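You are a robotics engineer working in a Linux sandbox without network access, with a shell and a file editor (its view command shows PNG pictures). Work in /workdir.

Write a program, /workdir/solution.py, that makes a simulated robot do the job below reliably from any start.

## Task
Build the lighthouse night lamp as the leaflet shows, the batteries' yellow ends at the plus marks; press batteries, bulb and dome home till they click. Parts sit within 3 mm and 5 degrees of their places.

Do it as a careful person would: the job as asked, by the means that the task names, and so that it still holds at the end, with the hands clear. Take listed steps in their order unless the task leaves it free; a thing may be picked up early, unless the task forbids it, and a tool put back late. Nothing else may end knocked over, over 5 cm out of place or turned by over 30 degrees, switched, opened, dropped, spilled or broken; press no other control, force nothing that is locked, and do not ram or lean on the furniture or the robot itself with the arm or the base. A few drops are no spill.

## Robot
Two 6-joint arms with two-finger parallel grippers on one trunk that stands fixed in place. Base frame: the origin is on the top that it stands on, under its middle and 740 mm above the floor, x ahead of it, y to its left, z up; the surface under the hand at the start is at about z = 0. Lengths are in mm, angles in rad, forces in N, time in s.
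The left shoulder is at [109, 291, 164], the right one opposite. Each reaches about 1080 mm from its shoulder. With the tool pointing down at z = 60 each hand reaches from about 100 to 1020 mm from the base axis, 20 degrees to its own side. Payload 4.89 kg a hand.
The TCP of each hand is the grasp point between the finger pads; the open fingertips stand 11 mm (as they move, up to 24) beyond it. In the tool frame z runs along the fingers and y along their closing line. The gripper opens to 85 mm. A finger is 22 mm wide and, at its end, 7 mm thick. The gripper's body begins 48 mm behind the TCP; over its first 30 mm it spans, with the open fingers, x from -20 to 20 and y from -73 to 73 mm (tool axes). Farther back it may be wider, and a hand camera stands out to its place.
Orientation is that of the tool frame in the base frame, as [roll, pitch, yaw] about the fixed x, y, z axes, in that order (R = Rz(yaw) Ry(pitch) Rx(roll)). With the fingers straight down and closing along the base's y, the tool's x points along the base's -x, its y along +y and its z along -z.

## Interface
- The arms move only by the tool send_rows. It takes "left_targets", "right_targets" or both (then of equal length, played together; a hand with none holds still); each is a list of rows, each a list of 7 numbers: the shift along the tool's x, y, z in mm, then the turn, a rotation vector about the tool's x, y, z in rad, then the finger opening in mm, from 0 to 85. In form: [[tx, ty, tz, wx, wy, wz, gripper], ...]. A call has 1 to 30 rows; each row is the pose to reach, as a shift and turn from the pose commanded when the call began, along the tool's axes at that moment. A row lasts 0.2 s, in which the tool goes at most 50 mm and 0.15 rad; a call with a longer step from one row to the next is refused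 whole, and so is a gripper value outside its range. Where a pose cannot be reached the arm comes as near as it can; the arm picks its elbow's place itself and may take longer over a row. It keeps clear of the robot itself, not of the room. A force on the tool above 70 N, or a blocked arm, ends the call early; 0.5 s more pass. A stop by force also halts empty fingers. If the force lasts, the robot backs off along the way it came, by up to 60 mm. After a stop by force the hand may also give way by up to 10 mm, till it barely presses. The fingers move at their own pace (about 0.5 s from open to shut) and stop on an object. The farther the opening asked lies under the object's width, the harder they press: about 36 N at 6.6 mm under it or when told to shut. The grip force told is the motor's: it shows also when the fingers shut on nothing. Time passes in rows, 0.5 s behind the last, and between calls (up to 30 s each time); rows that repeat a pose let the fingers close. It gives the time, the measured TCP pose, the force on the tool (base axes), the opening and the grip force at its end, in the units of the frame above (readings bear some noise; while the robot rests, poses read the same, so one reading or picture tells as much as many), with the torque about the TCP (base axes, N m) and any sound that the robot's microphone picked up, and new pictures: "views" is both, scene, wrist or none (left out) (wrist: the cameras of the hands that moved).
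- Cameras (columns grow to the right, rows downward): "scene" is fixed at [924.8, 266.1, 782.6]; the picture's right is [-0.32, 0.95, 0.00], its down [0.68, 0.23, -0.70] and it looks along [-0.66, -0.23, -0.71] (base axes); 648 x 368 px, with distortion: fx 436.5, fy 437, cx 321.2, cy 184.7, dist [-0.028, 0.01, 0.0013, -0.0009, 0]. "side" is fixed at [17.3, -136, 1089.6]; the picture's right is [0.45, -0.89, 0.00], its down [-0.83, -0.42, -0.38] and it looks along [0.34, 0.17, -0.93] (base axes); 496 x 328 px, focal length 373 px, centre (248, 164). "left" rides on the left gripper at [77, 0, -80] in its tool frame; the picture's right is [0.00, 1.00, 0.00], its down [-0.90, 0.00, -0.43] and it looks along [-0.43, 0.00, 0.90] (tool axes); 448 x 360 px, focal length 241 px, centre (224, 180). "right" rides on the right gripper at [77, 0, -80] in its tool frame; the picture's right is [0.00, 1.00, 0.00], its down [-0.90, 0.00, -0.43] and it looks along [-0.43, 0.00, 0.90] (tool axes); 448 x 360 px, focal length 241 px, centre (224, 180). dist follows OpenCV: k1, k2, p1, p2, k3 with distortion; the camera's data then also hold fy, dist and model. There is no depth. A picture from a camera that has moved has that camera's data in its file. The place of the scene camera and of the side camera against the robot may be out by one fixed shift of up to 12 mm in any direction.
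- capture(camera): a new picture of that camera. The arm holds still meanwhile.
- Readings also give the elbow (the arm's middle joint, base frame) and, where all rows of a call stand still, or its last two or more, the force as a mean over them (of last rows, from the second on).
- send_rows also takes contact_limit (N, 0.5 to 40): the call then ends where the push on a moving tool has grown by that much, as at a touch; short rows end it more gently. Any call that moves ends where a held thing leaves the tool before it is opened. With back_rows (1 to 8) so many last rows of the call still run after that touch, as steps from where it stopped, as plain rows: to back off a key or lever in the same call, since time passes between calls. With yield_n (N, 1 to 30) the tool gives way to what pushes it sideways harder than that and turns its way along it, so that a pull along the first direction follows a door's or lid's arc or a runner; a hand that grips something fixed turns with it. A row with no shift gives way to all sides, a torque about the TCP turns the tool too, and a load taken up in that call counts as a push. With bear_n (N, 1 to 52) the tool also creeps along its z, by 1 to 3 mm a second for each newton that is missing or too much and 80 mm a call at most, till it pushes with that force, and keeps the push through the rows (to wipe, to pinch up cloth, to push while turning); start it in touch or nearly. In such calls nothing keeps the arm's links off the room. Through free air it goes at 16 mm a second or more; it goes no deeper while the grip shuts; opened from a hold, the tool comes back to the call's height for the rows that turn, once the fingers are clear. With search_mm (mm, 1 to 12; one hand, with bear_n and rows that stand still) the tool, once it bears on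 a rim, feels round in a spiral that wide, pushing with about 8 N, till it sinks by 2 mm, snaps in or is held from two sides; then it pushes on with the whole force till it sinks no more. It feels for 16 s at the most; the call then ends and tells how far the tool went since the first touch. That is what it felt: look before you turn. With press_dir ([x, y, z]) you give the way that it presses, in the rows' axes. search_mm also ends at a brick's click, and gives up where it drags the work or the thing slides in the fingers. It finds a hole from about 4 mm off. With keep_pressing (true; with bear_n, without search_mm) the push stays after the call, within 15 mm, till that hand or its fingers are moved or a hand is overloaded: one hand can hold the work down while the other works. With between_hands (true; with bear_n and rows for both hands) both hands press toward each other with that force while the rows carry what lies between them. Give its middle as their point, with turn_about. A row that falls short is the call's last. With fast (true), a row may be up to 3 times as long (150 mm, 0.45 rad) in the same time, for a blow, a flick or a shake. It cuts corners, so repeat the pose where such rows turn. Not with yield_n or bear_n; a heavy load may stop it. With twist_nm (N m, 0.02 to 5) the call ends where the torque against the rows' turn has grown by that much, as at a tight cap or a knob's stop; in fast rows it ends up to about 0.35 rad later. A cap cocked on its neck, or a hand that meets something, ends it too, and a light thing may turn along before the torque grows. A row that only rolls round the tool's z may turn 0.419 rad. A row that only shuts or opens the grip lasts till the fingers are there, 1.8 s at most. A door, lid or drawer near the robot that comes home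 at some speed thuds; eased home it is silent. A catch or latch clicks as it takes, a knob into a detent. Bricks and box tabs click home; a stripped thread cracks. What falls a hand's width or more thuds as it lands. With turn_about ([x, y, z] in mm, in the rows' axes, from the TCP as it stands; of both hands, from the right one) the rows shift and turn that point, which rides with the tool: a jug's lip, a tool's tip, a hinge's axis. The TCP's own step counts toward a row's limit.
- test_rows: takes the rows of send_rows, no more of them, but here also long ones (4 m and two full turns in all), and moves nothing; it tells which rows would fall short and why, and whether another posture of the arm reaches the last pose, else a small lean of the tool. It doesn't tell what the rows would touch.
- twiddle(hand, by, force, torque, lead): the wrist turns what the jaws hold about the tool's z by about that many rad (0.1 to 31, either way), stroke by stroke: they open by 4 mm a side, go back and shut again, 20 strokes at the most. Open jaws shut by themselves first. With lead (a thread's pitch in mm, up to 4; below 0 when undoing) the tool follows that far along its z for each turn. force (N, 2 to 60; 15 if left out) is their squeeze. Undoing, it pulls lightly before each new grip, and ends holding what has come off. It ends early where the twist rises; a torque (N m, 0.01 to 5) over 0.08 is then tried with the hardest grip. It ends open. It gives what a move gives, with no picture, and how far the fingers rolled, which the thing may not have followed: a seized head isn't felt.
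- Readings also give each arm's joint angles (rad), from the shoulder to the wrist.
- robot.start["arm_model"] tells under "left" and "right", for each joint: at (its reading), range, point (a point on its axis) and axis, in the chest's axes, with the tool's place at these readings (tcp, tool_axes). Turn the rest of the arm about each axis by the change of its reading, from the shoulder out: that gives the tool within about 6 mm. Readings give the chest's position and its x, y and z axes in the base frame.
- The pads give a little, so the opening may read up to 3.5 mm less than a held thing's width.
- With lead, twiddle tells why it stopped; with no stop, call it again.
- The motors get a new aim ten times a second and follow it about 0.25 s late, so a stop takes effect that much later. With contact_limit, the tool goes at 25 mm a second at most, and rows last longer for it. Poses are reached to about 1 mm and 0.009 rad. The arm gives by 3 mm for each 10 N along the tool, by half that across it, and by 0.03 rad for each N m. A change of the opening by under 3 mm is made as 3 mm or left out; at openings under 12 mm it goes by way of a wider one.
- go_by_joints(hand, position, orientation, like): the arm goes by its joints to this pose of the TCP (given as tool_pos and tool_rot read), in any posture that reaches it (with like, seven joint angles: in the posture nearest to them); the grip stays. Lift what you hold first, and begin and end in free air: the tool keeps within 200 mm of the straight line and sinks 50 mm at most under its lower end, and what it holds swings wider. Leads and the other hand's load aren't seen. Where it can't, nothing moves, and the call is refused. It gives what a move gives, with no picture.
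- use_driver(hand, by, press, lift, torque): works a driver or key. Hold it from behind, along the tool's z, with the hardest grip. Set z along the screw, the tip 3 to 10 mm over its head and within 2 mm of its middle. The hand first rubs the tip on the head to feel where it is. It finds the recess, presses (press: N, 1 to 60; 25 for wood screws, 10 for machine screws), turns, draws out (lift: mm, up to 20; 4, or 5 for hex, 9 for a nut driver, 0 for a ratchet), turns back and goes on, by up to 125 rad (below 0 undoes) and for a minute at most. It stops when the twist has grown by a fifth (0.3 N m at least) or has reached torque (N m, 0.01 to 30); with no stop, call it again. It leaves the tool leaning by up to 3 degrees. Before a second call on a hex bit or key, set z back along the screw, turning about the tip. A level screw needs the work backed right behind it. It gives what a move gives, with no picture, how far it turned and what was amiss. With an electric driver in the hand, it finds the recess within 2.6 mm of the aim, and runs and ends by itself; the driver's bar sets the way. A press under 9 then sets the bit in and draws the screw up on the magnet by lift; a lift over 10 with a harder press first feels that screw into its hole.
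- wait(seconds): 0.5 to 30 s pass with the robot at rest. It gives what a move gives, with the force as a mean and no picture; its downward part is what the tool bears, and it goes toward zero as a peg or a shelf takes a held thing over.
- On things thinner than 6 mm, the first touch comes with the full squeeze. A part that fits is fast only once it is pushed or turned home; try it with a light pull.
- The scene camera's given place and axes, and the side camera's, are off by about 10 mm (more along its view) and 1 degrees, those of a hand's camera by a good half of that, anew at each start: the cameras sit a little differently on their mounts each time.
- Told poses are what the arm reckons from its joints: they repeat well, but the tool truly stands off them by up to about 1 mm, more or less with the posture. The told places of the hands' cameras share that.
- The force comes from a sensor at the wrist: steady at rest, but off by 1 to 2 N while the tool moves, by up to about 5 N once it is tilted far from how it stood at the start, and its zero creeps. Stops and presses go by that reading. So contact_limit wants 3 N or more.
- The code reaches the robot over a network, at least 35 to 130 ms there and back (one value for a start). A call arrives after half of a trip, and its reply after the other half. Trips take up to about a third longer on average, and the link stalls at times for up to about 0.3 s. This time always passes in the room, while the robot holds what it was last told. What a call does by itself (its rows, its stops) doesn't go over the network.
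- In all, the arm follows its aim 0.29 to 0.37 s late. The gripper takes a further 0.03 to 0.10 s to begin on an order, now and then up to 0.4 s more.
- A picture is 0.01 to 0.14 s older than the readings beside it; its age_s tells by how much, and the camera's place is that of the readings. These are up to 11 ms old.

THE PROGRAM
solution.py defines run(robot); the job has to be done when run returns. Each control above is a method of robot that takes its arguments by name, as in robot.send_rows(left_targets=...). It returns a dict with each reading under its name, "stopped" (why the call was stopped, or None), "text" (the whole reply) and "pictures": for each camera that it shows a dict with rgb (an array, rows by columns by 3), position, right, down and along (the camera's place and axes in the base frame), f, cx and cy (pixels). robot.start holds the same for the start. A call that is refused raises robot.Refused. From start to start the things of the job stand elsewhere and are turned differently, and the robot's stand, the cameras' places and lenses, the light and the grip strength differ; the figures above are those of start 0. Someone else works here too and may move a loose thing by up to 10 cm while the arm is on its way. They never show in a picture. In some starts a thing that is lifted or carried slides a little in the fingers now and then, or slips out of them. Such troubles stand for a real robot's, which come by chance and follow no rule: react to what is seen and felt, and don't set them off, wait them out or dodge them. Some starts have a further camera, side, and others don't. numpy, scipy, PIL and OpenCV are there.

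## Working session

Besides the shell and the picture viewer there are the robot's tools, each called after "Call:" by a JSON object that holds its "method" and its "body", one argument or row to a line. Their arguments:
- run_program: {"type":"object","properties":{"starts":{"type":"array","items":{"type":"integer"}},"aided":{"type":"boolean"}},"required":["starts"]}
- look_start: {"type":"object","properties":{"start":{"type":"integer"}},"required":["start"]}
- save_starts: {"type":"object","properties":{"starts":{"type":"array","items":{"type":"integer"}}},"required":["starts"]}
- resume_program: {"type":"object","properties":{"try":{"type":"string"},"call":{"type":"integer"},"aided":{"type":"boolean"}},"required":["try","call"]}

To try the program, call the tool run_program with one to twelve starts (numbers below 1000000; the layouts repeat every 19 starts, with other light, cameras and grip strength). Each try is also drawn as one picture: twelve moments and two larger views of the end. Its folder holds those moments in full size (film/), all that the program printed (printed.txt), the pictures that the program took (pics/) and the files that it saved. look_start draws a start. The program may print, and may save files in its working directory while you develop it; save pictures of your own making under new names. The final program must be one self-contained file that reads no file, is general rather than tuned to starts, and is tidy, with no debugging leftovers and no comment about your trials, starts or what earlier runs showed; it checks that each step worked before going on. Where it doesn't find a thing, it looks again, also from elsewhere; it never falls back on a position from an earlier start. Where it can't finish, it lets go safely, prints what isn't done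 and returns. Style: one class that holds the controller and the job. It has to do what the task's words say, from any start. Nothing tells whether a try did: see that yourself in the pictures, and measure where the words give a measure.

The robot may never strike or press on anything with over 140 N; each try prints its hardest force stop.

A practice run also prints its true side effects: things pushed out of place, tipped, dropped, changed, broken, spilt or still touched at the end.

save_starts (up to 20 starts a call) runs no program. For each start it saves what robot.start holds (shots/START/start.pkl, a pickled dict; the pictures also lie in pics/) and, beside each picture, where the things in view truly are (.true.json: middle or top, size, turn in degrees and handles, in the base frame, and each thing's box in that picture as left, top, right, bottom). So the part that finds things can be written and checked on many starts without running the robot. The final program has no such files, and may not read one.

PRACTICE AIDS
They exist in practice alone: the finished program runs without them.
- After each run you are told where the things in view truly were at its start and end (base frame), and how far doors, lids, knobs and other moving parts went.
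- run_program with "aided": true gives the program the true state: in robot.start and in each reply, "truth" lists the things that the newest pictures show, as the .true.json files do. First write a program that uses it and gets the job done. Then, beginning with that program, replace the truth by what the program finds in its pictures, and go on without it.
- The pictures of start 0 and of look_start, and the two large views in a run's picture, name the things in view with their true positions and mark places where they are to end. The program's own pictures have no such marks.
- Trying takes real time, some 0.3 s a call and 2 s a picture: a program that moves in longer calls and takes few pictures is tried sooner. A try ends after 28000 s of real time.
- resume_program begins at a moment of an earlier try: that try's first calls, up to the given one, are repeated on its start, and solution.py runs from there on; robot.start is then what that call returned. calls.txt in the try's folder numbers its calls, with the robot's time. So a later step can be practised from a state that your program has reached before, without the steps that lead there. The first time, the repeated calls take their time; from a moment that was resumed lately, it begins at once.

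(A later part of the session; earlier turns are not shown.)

View /workdir/v/a.png

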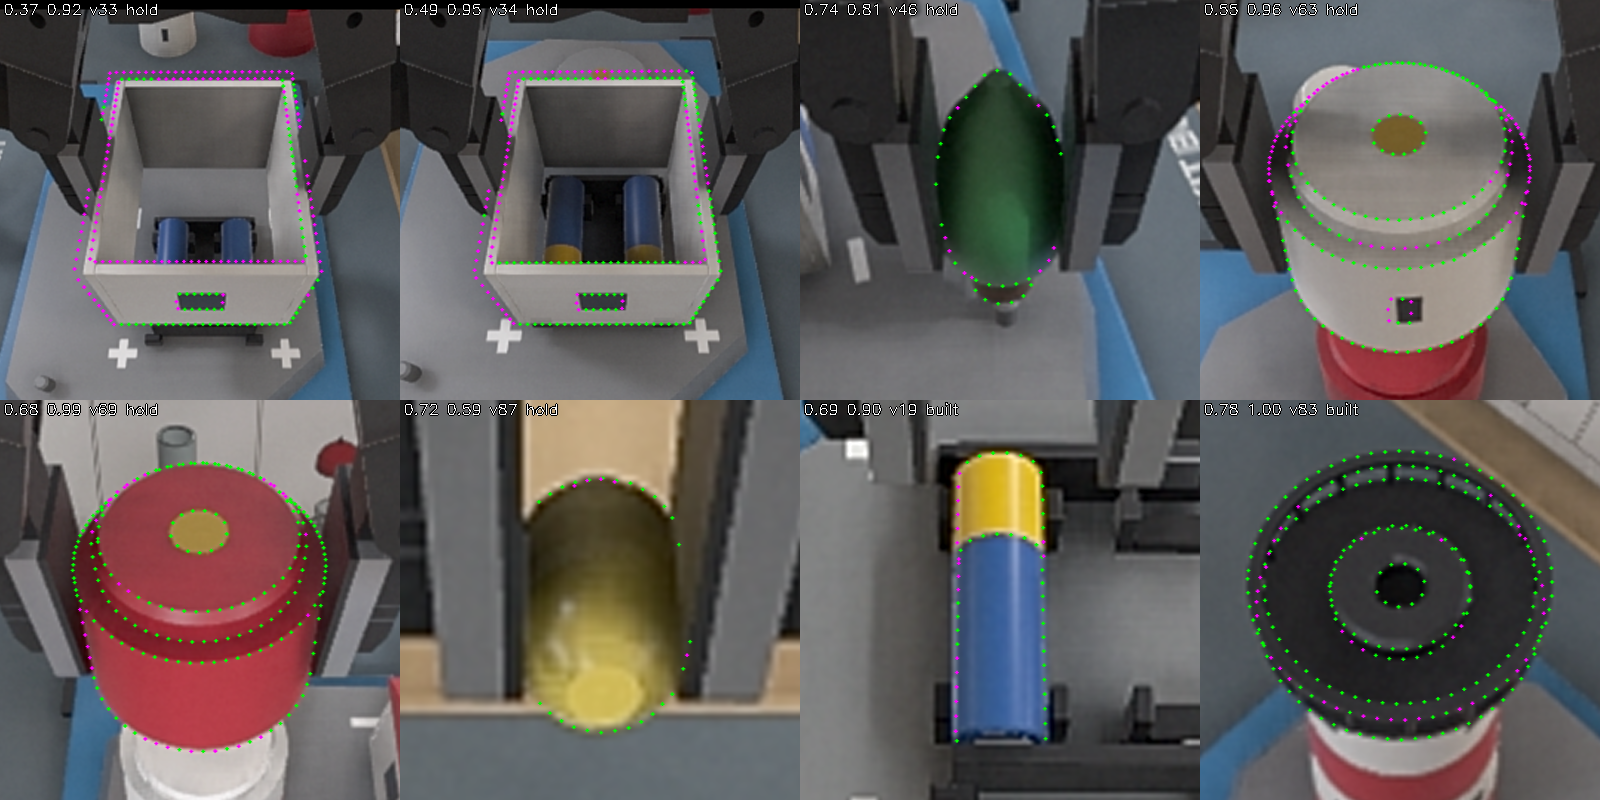

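```bash
cd /workdir && wc -l src/* && cat src/10_geometry* src/20_robot* src/30_shapes*
```

```text
  131 src/10_geometry.py
  163 src/20_robot.py
   36 src/30_shapes.py
  119 src/35_kit.py
  199 src/40_vision.py
  201 src/45_search.py
   40 src/48_grips.py
  187 src/50_looking.py
  181 src/60_motion.py
  287 src/70_handling.py
 1544 total
"""Builds the lighthouse night lamp with two arms and their hand cameras.

Lengths are in mm, angles in rad and forces in N. A pose is a 4 x 4 matrix.
"""
import itertools
from types import SimpleNamespace as Record

import cv2
import numpy as np
from scipy.spatial import ConvexHull
from scipy.spatial.distance import cdist
from scipy.spatial.transform import Rotation

# ---------------------------------------------------------------------------- poses

X, Y, Z = np.eye(3)
DEG = np.pi / 180


def pose(rotation=np.eye(3), place=(0, 0, 0)):
    result = np.eye(4)
    result[:3, :3], result[:3, 3] = rotation, place
    return result


def shift(x, y, z):
    return pose(place=(x, y, z))


def turn(vector):
    return pose(cv2.Rodrigues(np.array(vector, float))[0])


def inverse(frame):
    return pose(frame[:3, :3].T, -frame[:3, :3].T @ frame[:3, 3])


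def carry(frame, points):
    return np.asarray(points, float) @ frame[:3, :3].T + frame[:3, 3]


def unit(vector):
    return vector / (np.linalg.norm(vector, axis=-1, keepdims=True) + 1e-12)


def angle_between(a, b):
    return float(np.arccos(np.clip(unit(a) @ unit(b), -1, 1)))


def turn_between(a, b):
    """The rotation vector that leads from pose a to pose b, in a's axes."""
    return Rotation.from_matrix(a[:3, :3].T @ b[:3, :3]).as_rotvec()


def swing(a, b):
    """The least turn that brings direction a onto direction b."""
    axis = np.cross(a, b)
    if np.linalg.norm(axis) < 1e-9:
        axis = np.cross(a, X if abs(a[0]) < 0.9 else Y)
    return turn(unit(axis) * angle_between(a, b))


def heading(angle):
    return np.array([np.cos(angle), np.sin(angle), 0.0])


def yaw_of(frame):
    return float(np.arctan2(frame[1, 0] - frame[0, 1], frame[0, 0] + frame[1, 1]))


def wrap(angle, period=2 * np.pi):
    return (angle + period / 2) % period - period / 2


def glide(a, b, step=4.0):
    """Poses along the straight way from a to b, both included."""
    spin, way = turn_between(a, b), b[:3, 3] - a[:3, 3]
    count = int(max(np.linalg.norm(way) / step, np.linalg.norm(spin) * 330 / step)) + 2
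    return [pose((a @ turn(spin * s))[:3, :3], a[:3, 3] + way * s) for s in np.linspace(0, 1, count)]


# ---------------------------------------------------------------------------- solids


def block(low, high):
    low, high = np.array(low, float), np.array(high, float)
    return Record(frame=pose(place=(low + high) / 2), half=(high - low) / 2, round=False, bore=0.0)


def drum(radius, low, high, x=0.0, y=0.0, bore=-np.inf):
    return Record(frame=shift(x, y, (low + high) / 2), half=np.array([radius, radius, (high - low) / 2]), round=True, bore=bore)


def placed(frame, solids):
    return [Record(frame=frame @ s.frame, half=s.half, round=s.round, bore=s.bore) for s in solids]


def distance_to(solid, points):
    local = np.abs((points - solid.frame[:3, 3]) @ solid.frame[:3, :3])
    if solid.round:
        out = np.hypot(local[..., 0], local[..., 1])
        over = np.stack([np.maximum(out - solid.half[0], solid.bore - out), local[..., 2] - solid.half[2]], -1)
    else:
        over = local - solid.half
    return np.sqrt((np.maximum(over, 0) ** 2).sum(-1)) + np.minimum(over.max(-1), 0)


def top_of(solid):
    return solid.frame[2, 3] + np.abs(solid.frame[2, :3]) @ solid.half


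def beads(a, b, count, radius):
    """A string of balls (x, y, z, radius) from a to b."""
    return np.column_stack([np.linspace(a, b, count), np.full(count, float(radius))])


def skin(solids, spacing=7.0):
    """Points spread over the solids' surfaces, as balls without a radius."""
    found = []
    for solid in solids:
        axes = [np.linspace(-h, h, int(2 * h / spacing) + 2) for h in solid.half]
        if solid.round:
            around = np.linspace(0, 2 * np.pi, int(7 * solid.half[0] / spacing) + 6, endpoint=False)
            local = np.array([solid.half[0] * heading(a) + z * Z for a in around for z in axes[2]])
        else:
            local = np.array(list(itertools.product(*axes)))
            local = local[np.isclose(np.abs(local), solid.half).sum(1) >= 2]
        found.append(carry(solid.frame, local))
    points = np.vstack(found)
    return np.column_stack([points, np.zeros(len(points))])


# ---------------------------------------------------------------------------- the robot

SIDES = ("left", "right")
OTHER = {"left": "right", "right": "left"}
MIRROR = {"left": np.array([1.0, -1.0, 1.0]), "right": np.ones(3)}
SHOULDER = np.array([60.0, -420.0, 164.0])
UPPER_ARM, FOREARM, WRIST, OFFSET, TOOL = 425.0, 392.0, 100.0, 134.0, 242.0
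JOINT_LOW = np.array([-2.8, -1.55, 0.22, -1.05, 0.4, -2.92])
JOINT_HIGH = np.array([2.8, 1.85, 2.75, 4.65, 2.74, 2.92])
PARKED = np.array([1.35, -0.3, 1.1, 0.8, np.pi / 2, 0.8])
OPEN = 85.0
PAD_LENGTH, PAD_HALF_WIDTH = 37.5, 11.0
LENS = pose(np.array([[0, -0.9034, -0.4289], [1, 0, 0], [0, -0.4289, 0.9034]]), (77, 0, -80))

# Each link is a string of balls between two stations of the arm: (from, to, count, radius).
LINKS = ((0, 1, 5, 61), (2, 3, 12, 52), (4, 5, 5, 60), (5, 6, 13, 44), (7, 8, 6, 43), (9, 10, 5, 43), (11, 12, 5, 42))
LINK_OF = np.repeat(np.arange(len(LINKS)), [link[2] for link in LINKS])
ARM_RADII = np.array([float(LINKS[k][3]) for k in LINK_OF])
MAST = np.vstack([beads((0, 0, 10), (0, 0, 50), 3, 54), beads((-95, 0, 95), (62, 0, 95), 9, 30),
                  beads((0, 0, 100), (-175, 0, 790), 30, 27), beads((-170, 0, 830), (-90, 0, 830), 3, 80)])
COLUMN = {side: placed(pose(place=SHOULDER * MIRROR[side] * [1, 1, 0]), [drum(76, 0, 80), drum(60, 80, 228)])
          for side in SIDES}
# The robot keeps these balls round its hand off its own body.
BERTH = np.array([(0, 59, -62, 42), (0, -59, -62, 42), (0, 44, 0, 35), (0, -44, 0, 35), (70, 0, -105, 48), (-24, 0, -102, 54)], float)


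def arm_at(side, joints):
    """The tool's poses and the centres of the arm's balls, for rows of six joint angles."""
    pan, lift, elbow, wrist, lean, roll = np.atleast_2d(joints).T[..., None]
    ahead, aside = np.cos(pan) * X + np.sin(pan) * Y, np.cos(pan) * Y - np.sin(pan) * X

    def tipped(angle):
        return ahead * np.sin(angle) + Z * np.cos(angle)

    pitch = lift + elbow - wrist
    forward = tipped(pitch + np.pi / 2)
    knee = SHOULDER + UPPER_ARM * tipped(lift)
    end = knee + FOREARM * tipped(lift + elbow)
    centre = end + OFFSET * aside + WRIST * forward
    along = aside * np.cos(lean) - tipped(pitch) * np.sin(lean)
    across = -forward * np.cos(roll) - np.cross(along, forward) * np.sin(roll)
    stations = [SHOULDER + 30 * aside, SHOULDER + 150 * aside, SHOULDER + 138 * aside, knee + 138 * aside,
                knee + 150 * aside, knee + 7 * aside, end + 7 * aside, end - 10 * aside, end + OFFSET * aside,
                end + OFFSET * aside - 20 * forward, centre, centre - 20 * along, centre + 105 * along]
    balls = np.concatenate([np.linspace(stations[a], stations[b], n, axis=1) for a, b, n, _ in LINKS], 1)
    flip = MIRROR[side]
    tools = np.tile(np.eye(4), (len(pan), 1, 1))
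    tools[:, :3] = np.stack([across * flip, np.cross(along * flip, across * flip), along * flip,
                             (centre + TOOL * along) * flip], -1)
    return tools, balls * flip


def joints_for(side, tool):
    """The joint angles that reach a pose with the elbow up, or None."""
    across, _, along, place = tool[:3].T * MIRROR[side]
    centre = place - TOOL * along - SHOULDER
    spread = np.hypot(centre[0], centre[1])
    if spread < OFFSET + 35:
        return None
    pan = np.arctan2(centre[1], centre[0]) - np.arcsin(OFFSET / spread)
    ahead, aside = heading(pan), heading(pan + np.pi / 2)
    pitch = np.arctan2(-along @ ahead, -along[2])
    forward = ahead * np.cos(pitch) - Z * np.sin(pitch)
    end = centre - WRIST * forward
    bend = ((end @ ahead) ** 2 + end[2] ** 2 - UPPER_ARM ** 2 - FOREARM ** 2) / (2 * UPPER_ARM * FOREARM)
    if abs(bend) >= 1:
        return None
    elbow = np.arccos(bend)
    lift = np.arctan2(end @ ahead, end[2]) - np.arctan2(FOREARM * np.sin(elbow), UPPER_ARM + FOREARM * bend)
    roll = np.arctan2(across @ np.cross(forward, along), -across @ forward)
    joints = np.array([pan, lift, elbow, lift + elbow - pitch, np.arccos(np.clip(along @ aside, -1, 1)), roll])
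    return joints if np.all(joints >= JOINT_LOW) and np.all(joints <= JOINT_HIGH) else None


def fingertip(opening):
    """How far the fingertips stand beyond the TCP; they advance as they shut."""
    return 11 + 0.925 * (np.sqrt(57.15 ** 2 - (opening / 2 - 4.9) ** 2) - 43.04)


def hand_balls(opening):
    """The gripper with its camera as balls in the tool frame."""
    tip, y = fingertip(opening), opening / 2
    joint = (0, 56 + opening / 9, -59 - 0.31 * opening)
    finger = [beads((-9, y + d, tip - 2), (9, y + d, tip - 2), 4, 2) for d in (2, 5)]
    finger += [beads((x, y + 6, tip - 11), (x, y + 6, tip - 35), 4, 6) for x in (-6, 0, 6)]
    finger += [beads((x, y + 9, tip - 45), (x, 13, -75), 5, 8) for x in (-11, 11)]
    finger += [beads((x, y + 17, tip - 46), (x, y + 25, tip - 49), 2, 9) for x in (-5, 5)]
    finger = np.vstack(finger + [beads((0, y + 25, tip - 58), joint, 4, 11)])
    body = [beads((0, -20, -68), (0, 20, -68), 3, 20), beads((0, -26, -90), (0, 26, -90), 2, 22),
            beads((0, 0, -122), (0, 0, -140), 2, 42), beads((-45, -12, -96), (-45, 12, -96), 2, 21),
            beads((79, -8, -97), (79, 8, -97), 2, 21), beads((45, 0, -115), (60, 0, -108), 2, 12)]
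    return np.vstack([finger, finger * [1, -1, 1, 1]] + body)


def clearance(side, joints, balls, scene):
    """For rows of joint angles: the gap to the things, and the room beyond what the robot keeps from itself."""
    tools, arm = arm_at(side, joints)
    hand = np.vstack([BERTH, balls])
    points = np.concatenate([arm, hand[:, :3] @ tools[:, :3, :3].transpose(0, 2, 1) + tools[:, None, :3, 3]], 1)
    radii = np.concatenate([ARM_RADII, hand[:, 3]])
    link = np.concatenate([LINK_OF, np.full(len(BERTH), len(LINKS)), np.full(len(balls), len(LINKS) + 1)])
    real, outline = link != len(LINKS), link <= len(LINKS)
    kept = radii + np.where(link < len(LINKS), 22, 0)

    def to_solid(solid, chosen, sizes):
        return (distance_to(solid, points[:, chosen]) - sizes[chosen]).min(1)

    def to_balls(others, chosen, sizes):
        gaps = (cdist(points[:, chosen].reshape(-1, 3), others[:, :3]) - others[:, 3]).min(1)
        return (gaps.reshape(len(points), -1) - sizes[chosen]).min(1)

    things = [(points[:, real, 2] - radii[real]).min(1), to_balls(np.vstack([MAST, scene.arm]), real, radii) - 4]
    things += [to_solid(solid, real & (link >= 3), radii) for solid in COLUMN["left"] + COLUMN["right"]]
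    reach = cdist(points.reshape(-1, 3), [s.frame[:3, 3] for s in scene.solids]) - np.tile(radii, len(points))[:, None]
    things += [to_solid(solid, real, radii) for solid, nearest in zip(scene.solids, reach.min(0))
               if nearest - np.linalg.norm(solid.half) < 25]
    own = [to_solid(solid, outline & (link >= 3), kept) for solid in COLUMN["left"] + COLUMN["right"]]
    own += [to_balls(MAST, link <= 4, kept) - 3, to_balls(scene.arm, outline, kept)]
    for inner, outer in ((link <= 1, outline & (link >= 5)), (link == 3, link == len(LINKS))):
        apart = np.linalg.norm(points[:, inner, None] - points[:, None, outer], axis=-1)
        own.append((apart - radii[inner, None] - kept[outer]).min((1, 2)))
    return np.column_stack([np.min(things, 0), np.min(own, 0)])


def between(a, b, step=0.02):
    """Joint angles along the straight way from a to b, both included."""
    weight = np.array([1, 1, 1, 0.5, 0.5, 0.25])
    return np.linspace(a, b, int(np.abs((b - a) * weight).max() / step) + 2)


def grow_path(start, goal, passable):
    """A way between two postures by random trees from both ends, or None."""
    rng = np.random.default_rng(len(start))
    low = np.maximum(np.minimum(start, goal) - 0.7, JOINT_LOW)
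    high = np.minimum(np.maximum(start, goal) + 0.7, JOINT_HIGH)
    trees = [[[start]], [[goal]]]
    for count in range(400):
        aim = rng.uniform(low, high)
        growing, waiting = trees[count % 2], trees[1 - count % 2]
        branch = min(growing, key=lambda b: np.linalg.norm(b[-1] - aim))
        node = branch[-1] + unit(aim - branch[-1]) * rng.uniform(0.1, 0.6)
        if not passable(branch[-1], node):
            continue
        growing.append(branch + [node])
        facing = min(waiting, key=lambda b: np.linalg.norm(b[-1] - node))
        if passable(node, facing[-1]):
            path = growing[-1] + facing[::-1]
            path = path[::-1] if count % 2 else path
            short = [0]
            while short[-1] < len(path) - 1:
                k = short[-1]
                short.append(next(j for j in range(len(path) - 1, k, -1) if j == k + 1 or passable(path[k], path[j])))
            return [path[k] for k in short]
    return None



def viewpoint(target, distance, azimuth, elevation):
    """The pose of a camera that looks at a point, with the fingers on the far side."""
    along = -np.cos(elevation) * heading(azimuth) - np.sin(elevation) * Z
    right = heading(azimuth - np.pi / 2)
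    return pose(np.column_stack([right, np.cross(along, right), along]), target - distance * along)


# ---------------------------------------------------------------------------- what things look like


def piece(colour, points, clear=False, hollow=False, faint=False):
    """A convex piece. A clear one hides nothing; a hollow one has its colour round it; a faint one counts less."""
    hull = ConvexHull(np.array(points, float))
    planes = hull.equations[np.unique(np.round(hull.equations, 3), axis=0, return_index=True)[1]]
    return Record(colour=colour, points=hull.points[hull.vertices], planes=planes, clear=clear, hollow=hollow, faint=faint)


def lathe(colour, profile, at=(0, 0), **traits):
    """A piece turned about z from a profile of (radius, height)."""
    count = 32 if max(r for r, _ in profile) > 10 else 16
    rim = np.array([heading(2 * np.pi * k / count) for k in range(count)]) * (1 + 3.3 / count ** 2)
    return piece(colour, np.vstack([rim * r + (*at, z) for r, z in profile]), **traits)


def disc(colour, radius, z, at=(0, 0), **traits):
    return lathe(colour, [(radius, z - 0.1), (radius, z + 0.1)], at, **traits)


def slab(colour, xs, ys, zs, frame=np.eye(4), **traits):
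    return piece(colour, carry(frame, list(itertools.product(xs, ys, zs))), **traits)


def shape_of(pieces):
    points, opaque = np.vstack([p.points for p in pieces]), [k for k, p in enumerate(pieces) if not p.clear]
    ends, middle = np.cumsum([len(p.points) for p in pieces]), (points.min(0) + points.max(0)) / 2
    return Record(points=points, spans=list(zip([0, *ends[:-1]], ends)), middle=middle,
                  radius=np.linalg.norm(points - middle, axis=1).max(), opaque=np.array(opaque, int),
                  planes=np.vstack([np.zeros((0, 4))] + [pieces[k].planes for k in opaque]).astype(np.float32),
                  firsts=np.cumsum([0] + [len(pieces[k].planes) for k in opaque[:-1]]),
                  colours=np.array([p.colour for p in pieces]), hollow=np.array([p.hollow for p in pieces]),
                  faint=np.array([p.faint for p in pieces]))
```

```bash
cd /workdir && cat src/35_kit* src/40_vision*
```

```text
# ---------------------------------------------------------------------------- the kit
# A part's frame lies in the middle of its underside. The base's frame has the door's side at -y.

HOUSE_AT, TOWER_AT, PEGS = (40.0, 16.0), (-64.0, 14.0), ((-21.7, -52.4), (90.7, -52.4))
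BOARD_TOP, ISLAND_TOP = 9.0, 20.0
SHORE = ((-54.3, 71.9), (74.9, 69.1), (108.6, 28.9), (111.9, -47.8), (87.9, -71.1), (-18.0, -73.7), (-78.9, -56.3),
         (-106.1, -18.4), (-100.3, 48.2))
HOLDER_AT = (-345.0, -100.0)


def island():
    """The base with its battery holder, as a shape and as solids."""
    middle = shift(*HOUSE_AT, 0)
    shore = [(x, y, ISLAND_TOP) for x, y in SHORE]
    pieces = [slab("blue", (-125, 125), (-85, 85), (0, 6.4)),
              piece("grey", shore + [(1.068 * x, 1.062 * y, 6.4) for x, y in SHORE]),
              piece("grey", shore + [(x, y, z + 0.1) for x, y, z in shore], clear=True),
              lathe("grey", [(24.1, 20), (24.1, 24.2)], TOWER_AT), disc("grey", 23.5, 25.7, TOWER_AT),
              disc("yellow", 4.6, 25.8, TOWER_AT)]
    solids = [block((-125, -85, 0), (125, 85, 6.4)), block((-112, -76, 0), (117, 76, 20)), drum(24.2, 20, 26, *TOWER_AT)]
    for peg in PEGS:
        pieces += [lathe("grey", [(2.6, 20), (2.6, 27.6)], peg), disc("grey", 2.6, 27.6, peg)]
        solids.append(drum(2.6, 20, 28, *peg))
    for s, t in itertools.product((1, -1), repeat=2):
        pieces.append(slab("white", (30.2 * s, 43.6 * s), (34.9 * t, 39.1 * t), (19.9, 20.1), middle))
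        walls = [((15.4 * s, 20.8 * s), (15.5 * t + 8 * u, 15.5 * t + 10.2 * u), (20, 30.8)) for u in (1, -1)]
        walls.append(((29.8 * s, 33.3 * s), (19.2 * t, 26.3 * t), (20, 25.4)))
        if s > 0:
            pieces.append(slab("white", (34.8, 39), (30.3 * t, 43.7 * t), (19.9, 20.1), middle))
        if t > 0:
            walls.append(((25.8 * s, 28.9 * s), (-22.7, 22.7), (20, 32.8)))
        pieces += [slab("black", *wall, middle) for wall in walls]
        solids += placed(middle, [block(np.min(wall, 1), np.max(wall, 1)) for wall in walls])
    return shape_of(pieces), solids


def kind_of(name, pieces, solids, places, grips, tips, folds=0, depth=6.0, clicks=False, centre=None, usual=(0,)):
    """A kind of part.

    places: where it belongs on the base. grips: (height, width, closing line or None for any).
    tips: the turns, in degrees, that lay it into its other poses of rest. folds: how often it
    looks the same in a turn (0 if always). depth: how far it sinks into its seat.
    """
    shape = shape_of(pieces)
    centre = shape.middle if centre is None else centre * Z
    rests = [turn(np.array(tip) * DEG) @ shift(*-centre) for tip in [0 * Z, *tips]]
    return Record(name=name, shape=shape, colour=pieces[0].colour, solids=solids, places=places, grips=grips, folds=folds,
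                  rests=[shift(0, 0, -carry(rest, shape.points)[:, 2].min()) @ rest for rest in rests], depth=depth,
                  clicks=clicks, centre=centre, usual=usual, skin=skin(solids, 5.0), size=np.ptp(shape.points, axis=0))


def ring(name, colour, radius, level):
    pieces = [lathe(colour, [(radius, 0), (radius - 2, 29.8)]), disc(colour, radius - 2, 29.8),
              lathe(colour, [(radius - 6.2, 29.8), (radius - 6.2, 34.8), (radius - 7.6, 36)]),
              disc(colour, radius - 7.6, 36), disc("yellow", 4.9, 36.1)]
    if colour == "white":
        pieces += [slab("black", (-2.2, 2.2), (radius - 1.7, radius - 0.7), (12.4, 20), turn(Z * k * np.pi / 2)) for k in range(4)]
    return kind_of(name, pieces, [drum(radius, 0, 15), drum(radius - 1, 15, 30), drum(radius - 6, 30, 36)],
                   [shift(*TOWER_AT, ISLAND_TOP + 30 * level)], [(15, 2 * radius - 1, None)], [94 * Y, 180 * Y],
                   4 * (colour == "white"))


def kit():
    """The kinds of parts in the leaflet's order."""
    house = [slab("white", (-37, 37), (-30, 30), (0, 39.9)),
             slab("white", (-33.6, 33.6), (-26.6, 26.6), (39.8, 39.9), clear=True, hollow=True),
             slab("blue", (-6.1, 6.1), (-30.4, -30), (0.1, 25.3))]
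    for s in (1, -1):
        house += [slab("black", (14.3 * s, 27.5 * s), (-30.4, -30), (16, 27.2)),
                  slab("black", (37 * s, 37.4 * s), (-6.6, 6.6), (16, 27.2))]
    gable = ((-32.6, 6.3), (32.6, 6.3), (-32.6, 7.3), (32.6, 7.3), (0, 27))
    roof = [piece("red", [(x, y, z) for x in (-40, 40) for y, z in gable]), slab("grey", (-8, 8), (-7, 7), (15, 45.8)),
            slab("black", (-3.8, 3.8), (-3.8, 3.8), (45.8, 46)), slab("red", (-33, 33), (-26, 26), (0, 6.3), faint=True)]
    slopes = [block((-40, -half, 0), (40, half, top)) for half, top in ((32.6, 12), (24, 17), (16, 22), (8, 27))]
    crown = [(8.6, 11.1), (10.7, 15), (11.2, 21), (11.7, 28), (11.1, 36), (9.2, 44), (5.1, 50), (2.6, 55.2)]
    gallery = [lathe("black", [(27.6, 8.5), (27.6, 12)]), lathe("black", [(20.8, 0), (21, 8.5)]),
               lathe("black", [(27.9, 19.6), (27.9, 20.8)], clear=True), disc("black", 25, 19.8, clear=True, hollow=True),
               lathe("black", [(13.2, 12), (13.2, 15.6)]), disc("black", 13.2, 16.6), disc("black", 4.6, 16.7)]
    tube = [lathe("glass", [(16.5, 0), (16.5, 31.8)], clear=True), disc("glass", 16.5, 31.8, clear=True, faint=True)]
    tube += [disc("glass", 13.4, z, clear=True, hollow=True, faint=True) for z in (0.1, 31.8)]
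    dome = [lathe("red", [(19.2, 4.6), (19.5, 9), (19, 13), (17, 17), (12.3, 21), (4, 24.5)]),
            lathe("red", [(12.6, 0), (12.6, 4.6)]), lathe("red", [(1.7, 22), (1.7, 31.2)])]
    bulb = [lathe("yellow", [(7, 5.2), (7.1, 18), (6.4, 21), (5.2, 23), (2.9, 24.8)]), lathe("grey", [(3.6, 0), (4, 1.2), (4, 5.2)])]
    cell = [lathe("blue", [(6.8, 0.5), (6.8, 32.9)]), lathe("yellow", [(7.1, 32.9), (7.1, 48.4)])]
    cradles = [shift(HOUSE_AT[0] - 25, HOUSE_AT[1] + y, 28) @ turn(Y * np.pi / 2) for y in (15.5, -15.5)]
    top = ISLAND_TOP + 120
    return [
        kind_of("battery", cell, [drum(7, 0, 50)], cradles, [(25, 14, None), (25, 50, Z)], [90 * Y, 180 * Y], clicks=True, centre=25, usual=[1]),
        kind_of("house", house, [block((-37, -30, 0), (37, 30, 40))], [shift(*HOUSE_AT, ISLAND_TOP)],
                [(24, 60, Y), (24, 74, X)], [90 * X, -90 * X, 90 * Y, -90 * Y, 180 * Y], 1, 5.5),
        kind_of("roof", roof, slopes + [block((-8, -7, 20), (8, 7, 46))], [shift(*HOUSE_AT, ISLAND_TOP + 34)],
                [(39, 14, Y), (39, 16, X)], [90 * Y, 124 * X], 2, centre=13),
        kind_of("tree", [lathe("green", crown), lathe("brown", [(6.6, 0), (6.6, 11.1)])],
                [drum(6.6, 0, 11), drum(11.7, 11, 44), drum(8, 44, 56)], [shift(*peg, ISLAND_TOP) for peg in PEGS],
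                [(29, 23.5, None)], [90 * Y], depth=8.0, usual=[0, 1]),
        ring("widest ring", "red", 29, 0), ring("second widest ring", "white", 27, 1),
        ring("second narrowest ring", "red", 25, 2), ring("narrowest ring", "white", 23, 3),
        kind_of("gallery", gallery, [drum(21, 0, 8.5), drum(27.6, 8.5, 12), drum(13.2, 12, 16.6), drum(28, 12, 21, bore=25)], [shift(*TOWER_AT, top)], [(13, 55.5, None)],
                [90 * Y, 180 * Y], centre=9),
        kind_of("bulb", bulb, [drum(4, 0, 5), drum(7, 5, 25)], [shift(*TOWER_AT, top + 11.5)], [(14, 14, None), (16.5, 14, None), (19, 14, None)],
                [90 * Y], depth=5.0, clicks=True, centre=13.5, usual=[0, 1]),
        kind_of("tube", tube, [drum(16.5, 0, 32)], [shift(*TOWER_AT, top + 12)], [(19, 33, None), (23, 33, None)], [90 * Y], depth=4.6, usual=[0, 1]),
        kind_of("dome", dome, [drum(12.6, 0, 5), drum(19.5, 5, 18), drum(13, 18, 25), drum(2, 25, 32)],
                [shift(*TOWER_AT, top + 39.2)], [(10, 39, None)], [137 * Y], depth=4.8, clicks=True, centre=12)]


BASE_SHAPE, BASE_SOLIDS = island()
KIT = kit()
BOARD_SOLIDS = [block((-390, -140, -BOARD_TOP), (390, 140, 0)), block((-132, -92, 0), (132, 92, 7)),
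                drum(9, 0, 8, *HOLDER_AT), drum(3, 0, 8, -235, -100), drum(3, 0, 8, -170, -100)]
BOARD_SOLIDS += [block((x - 2.5, y - 10.5, 0), (x + 2.5, y + 10.5, 15)) for x in (177, 213) for y in (-57, -105)]
LEAFLET_SOLIDS = [block((-4, -214, -30), (150, 214, 300))]
BOARD_SHAPE = shape_of([slab("grey", (x, x + 65), (y, y + 70), (-1, 0)) for x in range(-390, 390, 65) for y in range(-140, 140, 70)])
LEAFLET_SHAPE = shape_of([slab("white", (0, 2), (y, y + 70), (z, z + 74.25)) for y in range(-210, 210, 70) for z in np.arange(4) * 74.25])
FOOTINGS = {"roof": "house", "second widest ring": "widest ring", "second narrowest ring": "second widest ring",
            "narrowest ring": "second narrowest ring", "gallery": "narrowest ring", "bulb": "gallery", "tube": "gallery",
            "dome": "gallery"}


# ---------------------------------------------------------------------------- seeing


def likeness(colour, rgb):
    """How much pixels look like a colour: above 0 they pass for it, and 1 is a clear step."""
    red, green, blue = np.moveaxis(rgb, -1, 0) + 6
    total = red + green + blue
    if colour == "red":
        return ((red - green - 1.2 * np.maximum(green - blue, 0)) / total - 0.05) / 0.06
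    if colour == "green":
        return ((green - np.maximum(red, blue)) / total - 0.01) / 0.04
    if colour == "yellow":
        return ((green - blue - 0.7 * np.maximum(red - green, 0)) / total - 0.085) / 0.05
    if colour == "blue":
        return ((blue - red) / total - 0.11) / 0.05
    if colour == "brown":
        return (red - blue) / total / 0.04
    tint = np.abs(red - blue) / total
    if colour == "white":
        return (np.log(blue / 70) - 2.5 * tint) / 0.15
    if colour == "glass":
        return (np.log(blue / 55) - 3.5 * np.abs(red - 0.9 * blue) / total) / 0.12
    if colour == "black":
        return (np.log(190 / np.maximum(red, blue)) - 1.5 * tint) / 0.15
    return (0.085 - tint) / 0.04


def ramp(values):
    return np.clip(0.5 + 0.5 * values, 0, 1)


def project(view, points):
    """The pixels of points given in the camera's frame."""
    return points[:, :2] / np.maximum(points[:, 2:], 1) * view.focal + view.middle


def pixels_at(image, places):
    return cv2.remap(image, places.astype(np.float32), None, cv2.INTER_LINEAR, borderMode=cv2.BORDER_REPLICATE)


def cast(shape, origin, rays):
    """Where rays from one origin first meet a shape, in rays' lengths, and on which of its pieces."""
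    if not len(shape.planes):
        return np.full(len(rays), np.inf), np.zeros(len(rays), int)
    slope = rays.astype(np.float32) @ shape.planes[:, :3].T
    reach = -(shape.planes @ np.append(origin, 1).astype(np.float32)) / np.where(slope == 0, 1e-9, slope)
    enter = np.maximum.reduceat(np.where(slope < 0, reach, -np.inf), shape.firsts, axis=1)
    leave = np.minimum.reduceat(np.where(slope < 0, np.inf, reach), shape.firsts, axis=1)
    enter[(enter > leave) | (leave < 0)] = np.inf
    return enter.min(1), shape.opaque[enter.argmin(1)]


def screened(view, points, others):
    """Which points of the base frame the robot or other things hide from a view."""
    eye = view.camera[:3, 3]
    rays = points - eye
    lengths = np.linalg.norm(rays, axis=1)
    balls = view.balls[:, :3] - eye
    along = np.clip(unit(rays) @ balls.T, 0, lengths[:, None])
    hidden = ((balls ** 2).sum(1) - 2 * along * (unit(rays) @ balls.T) + along ** 2 < view.balls[:, 3] ** 2).any(1)
    for other in others + view.carried:
        middle = carry(other.frame, other.shape.middle) - eye
        nearest = np.clip(rays @ middle / lengths ** 2, 0, 1)[:, None] * rays
        near = ~hidden & (np.linalg.norm(nearest - middle, axis=1) < other.shape.radius)
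        if near.any():
            reach = cast(other.shape, carry(inverse(other.frame), eye), rays[near] @ other.frame[:3, :3])[0]
            hidden[near] = (1 - reach) * lengths[near] > 2.5
    return hidden


def outline(shape, frame, view, others, fineness=11):
    """Points on the edges that a shape shows in a view, or None if it shows too few."""
    local = inverse(view.camera) @ frame
    middle = carry(local, shape.middle)
    if middle[2] < 30:
        return None
    corners = carry(local, shape.points)
    flat = project(view, corners).astype(np.float32)
    step = np.clip(shape.radius * view.focal / middle[2], 22, 55) / fineness
    loops = [first + cv2.convexHull(flat[first:last], returnPoints=False)[:, 0] for first, last in shape.spans]
    starts, ends = np.concatenate(loops), np.concatenate([np.roll(loop, -1) for loop in loops])
    sides = flat[ends] - flat[starts]
    lengths = np.minimum(np.linalg.norm(sides, axis=1), 900) * (np.minimum(corners[starts, 2], corners[ends, 2]) > 20)
    marks = np.arange(step / 2, lengths.sum(), step)
    side = np.minimum(np.searchsorted(np.cumsum(lengths), marks), len(lengths) - 1)
    share = ((np.cumsum(lengths)[side] - marks) / (lengths[side] + 1e-9))[:, None]
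    points = shape.points[starts[side]] * share + shape.points[ends[side]] * (1 - share)
    piece = np.repeat(np.arange(len(loops)), [len(loop) for loop in loops])[side]
    normals = unit(sides[side] @ np.array([[0.0, -1.0], [1.0, 0.0]]))
    seen = carry(local, points)
    places = project(view, seen)
    beside = np.column_stack([(places + 0.6 * normals - view.middle) / view.focal, np.ones(len(places))])
    reach, behind = cast(shape, inverse(local)[:3, 3], beside @ local[:3, :3])
    open_to_view = reach > seen[:, 2] - 1.5
    keep = open_to_view & np.all((places > 4) & (places < np.array(view.image.shape[1::-1]) - 5), axis=1)
    if keep.sum() >= 8:
        keep[keep] = ~screened(view, carry(frame, points[keep]), others)
    if keep.sum() < 8:
        return None
    inner, outer = shape.colours[piece], np.where(np.isfinite(reach), shape.colours[behind], "")
    hollow = shape.hollow[piece]
    weights = np.where((inner == outer) | shape.faint[piece], 0.3, 1.0)
    return Record(points=points[keep], places=places[keep], normals=(normals * np.where(hollow, -1, 1)[:, None])[keep],
                  inner=inner[keep], outer=outer[keep], weights=weights[keep], view=view,
                  share=weights[keep].sum() / weights[open_to_view].sum())


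def match(edges, reach):
    """Looks across each edge for the step of colour that it should show, up to so many pixels off."""
    offsets = np.arange(-np.ceil(reach) - 3, np.ceil(reach) + 3.1, 0.5)
    strip = pixels_at(edges.view.image, edges.places[:, None] + offsets[:, None] * edges.normals[:, None])
    change = strip[:, 5:-3] - strip[:, 3:-5]
    light = change.mean(-1, keepdims=True)
    steps = np.sqrt(light[..., 0] ** 2 + 1.5 * ((change - light) ** 2).sum(-1)) / (strip[:, 4:-4].mean(-1) + 40)
    inside, outside, offsets = strip[:, 1:-7], strip[:, 7:-1], offsets[4:-4]
    fitting = np.ones_like(steps)
    for colour in set(edges.inner):
        chosen = edges.inner == colour
        ours, theirs = likeness(colour, inside[chosen]), likeness(colour, outside[chosen])
        stands_out = ramp(2 * (ours - theirs) - 0.4)
        stands_out[(edges.outer[chosen] == colour) | (colour in ("grey", "brown"))] = 1
        fitting[chosen] = ramp(ours + 0.5) * stands_out
    before, here, after = steps[:, :-2], steps[:, 1:-1], steps[:, 2:]
    merit = (here >= before) * (here > after) * fitting[:, 1:-1] * here ** 2 / (here ** 2 + 0.035 ** 2)
    best = (merit * np.sqrt(here) * np.exp(-0.5 * (offsets[1:-1] / (0.8 * reach)) ** 2)).argmax(1)
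    row = np.arange(len(best))
    a, b, c = before[row, best], here[row, best], after[row, best]
    edges.offsets = offsets[1:-1][best] + np.clip(0.25 * (c - a) / (2 * b - a - c + 1e-9), -0.3, 0.3)
    edges.merits = merit[row, best]
    edges.goals = edges.places + edges.offsets[:, None] * edges.normals
    return edges


def pulls(edges, frame, camera, reach):
    """Each edge's miss in pixels, its weight, and how the miss changes as the point moves (base axes)."""
    view, seen = edges.view, carry(inverse(camera) @ frame, edges.points)
    misses = ((project(view, seen) - edges.goals) * edges.normals).sum(1)
    slopes = np.column_stack([edges.normals, -(edges.normals * seen[:, :2]).sum(1) / seen[:, 2]]) * view.focal / seen[:, 2:]
    weights = edges.weights * edges.merits / (1 + (misses / (0.3 + 0.35 * reach)) ** 2) ** 2 / (0.5 + 0.2 * reach) ** 2
    return misses, weights, slopes @ camera[:3, :3].T


def support(edges):
    """The share of the edges that lie on a fitting step of colour."""
    return float(edges.weights @ (edges.merits * np.exp(-0.5 * (edges.offsets / 0.9) ** 2)) / edges.weights.sum())


def fit(shape, frame, views, others, slack, reaches=(6, 3, 2), axes=np.eye(3)):
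    """Moves a shape from a first guess till its edges lie on those of the pictures.

    slack tells how far the guess may be off, along and about the three axes.
    """
    frame, moved, stiffness = frame.copy(), np.zeros(6), np.diag(1 / np.square(slack))
    for reach in reaches:
        found = [match(edges, reach) for edges in (outline(shape, frame, view, others) for view in views) if edges]
        for _ in range(3 if found else 0):
            middle, lhs, rhs = carry(frame, shape.middle), stiffness.copy(), stiffness @ moved
            for edges in found:
                misses, weights, slopes = pulls(edges, frame, edges.view.camera, reach)
                rows = np.hstack([slopes @ axes, np.cross(carry(frame, edges.points) - middle, slopes) @ axes])
                lhs, rhs = lhs + 0.5 * rows.T @ (rows * weights[:, None]), rhs + 0.5 * rows.T @ (weights * misses)
            change = -np.linalg.solve(lhs, rhs)
            moved += change
            frame = shift(*(middle + axes @ change[:3])) @ turn(axes @ change[3:]) @ shift(*-middle) @ frame
    return judge(shape, frame, views, others)


def judge(shape, frame, views, others):
    """A pose with how well the pictures bear it out (score) and how much of it they show (shown)."""
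    found = [match(edges, 2) for edges in (outline(shape, frame, view, others) for view in views) if edges]
    shown = sum(edges.share for edges in found)
    score = sum(support(edges) * edges.share for edges in found) / max(shown, 0.4)
    return Record(frame=frame, score=score, shown=shown)


def mount_camera(shape, frame, views, lens, others, slack):
    """Fits a hand camera's mount together with the place and heading of a shape that stands level."""
    stiffness, moved = np.diag(1 / np.square([*slack, 12, 12, 15, 0.03, 0.03, 0.03])), np.zeros(9)
    for reach in (22, 16, 12, 8, 5, 3, 2, 2):
        for view in views:
            view.camera = view.tool @ lens
        found = [match(edges, reach) for edges in (outline(shape, frame, view, others) for view in views) if edges]
        for _ in range(4):
            lhs, rhs = stiffness.copy(), stiffness @ moved
            for edges in found:
                camera, points = edges.view.tool @ lens, carry(frame, edges.points)
                misses, weights, slopes = pulls(edges, frame, camera, reach)
                rows = np.hstack([slopes[:, :2], np.cross(points - frame[:3, 3], slopes)[:, 2:], -slopes @ camera[:3, :3],
                                  -np.cross(points - camera[:3, 3], slopes) @ camera[:3, :3]])
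                lhs, rhs = lhs + rows.T @ (rows * weights[:, None]), rhs + rows.T @ (weights * misses)
            change = -np.linalg.solve(lhs, rhs)
            moved += change
            frame = shift(change[0], change[1], 0) @ frame @ turn(Z * change[2])
            lens = lens @ shift(*change[3:6]) @ turn(change[6:])
    for view in views:
        view.camera = view.tool @ lens
    return frame, lens
```

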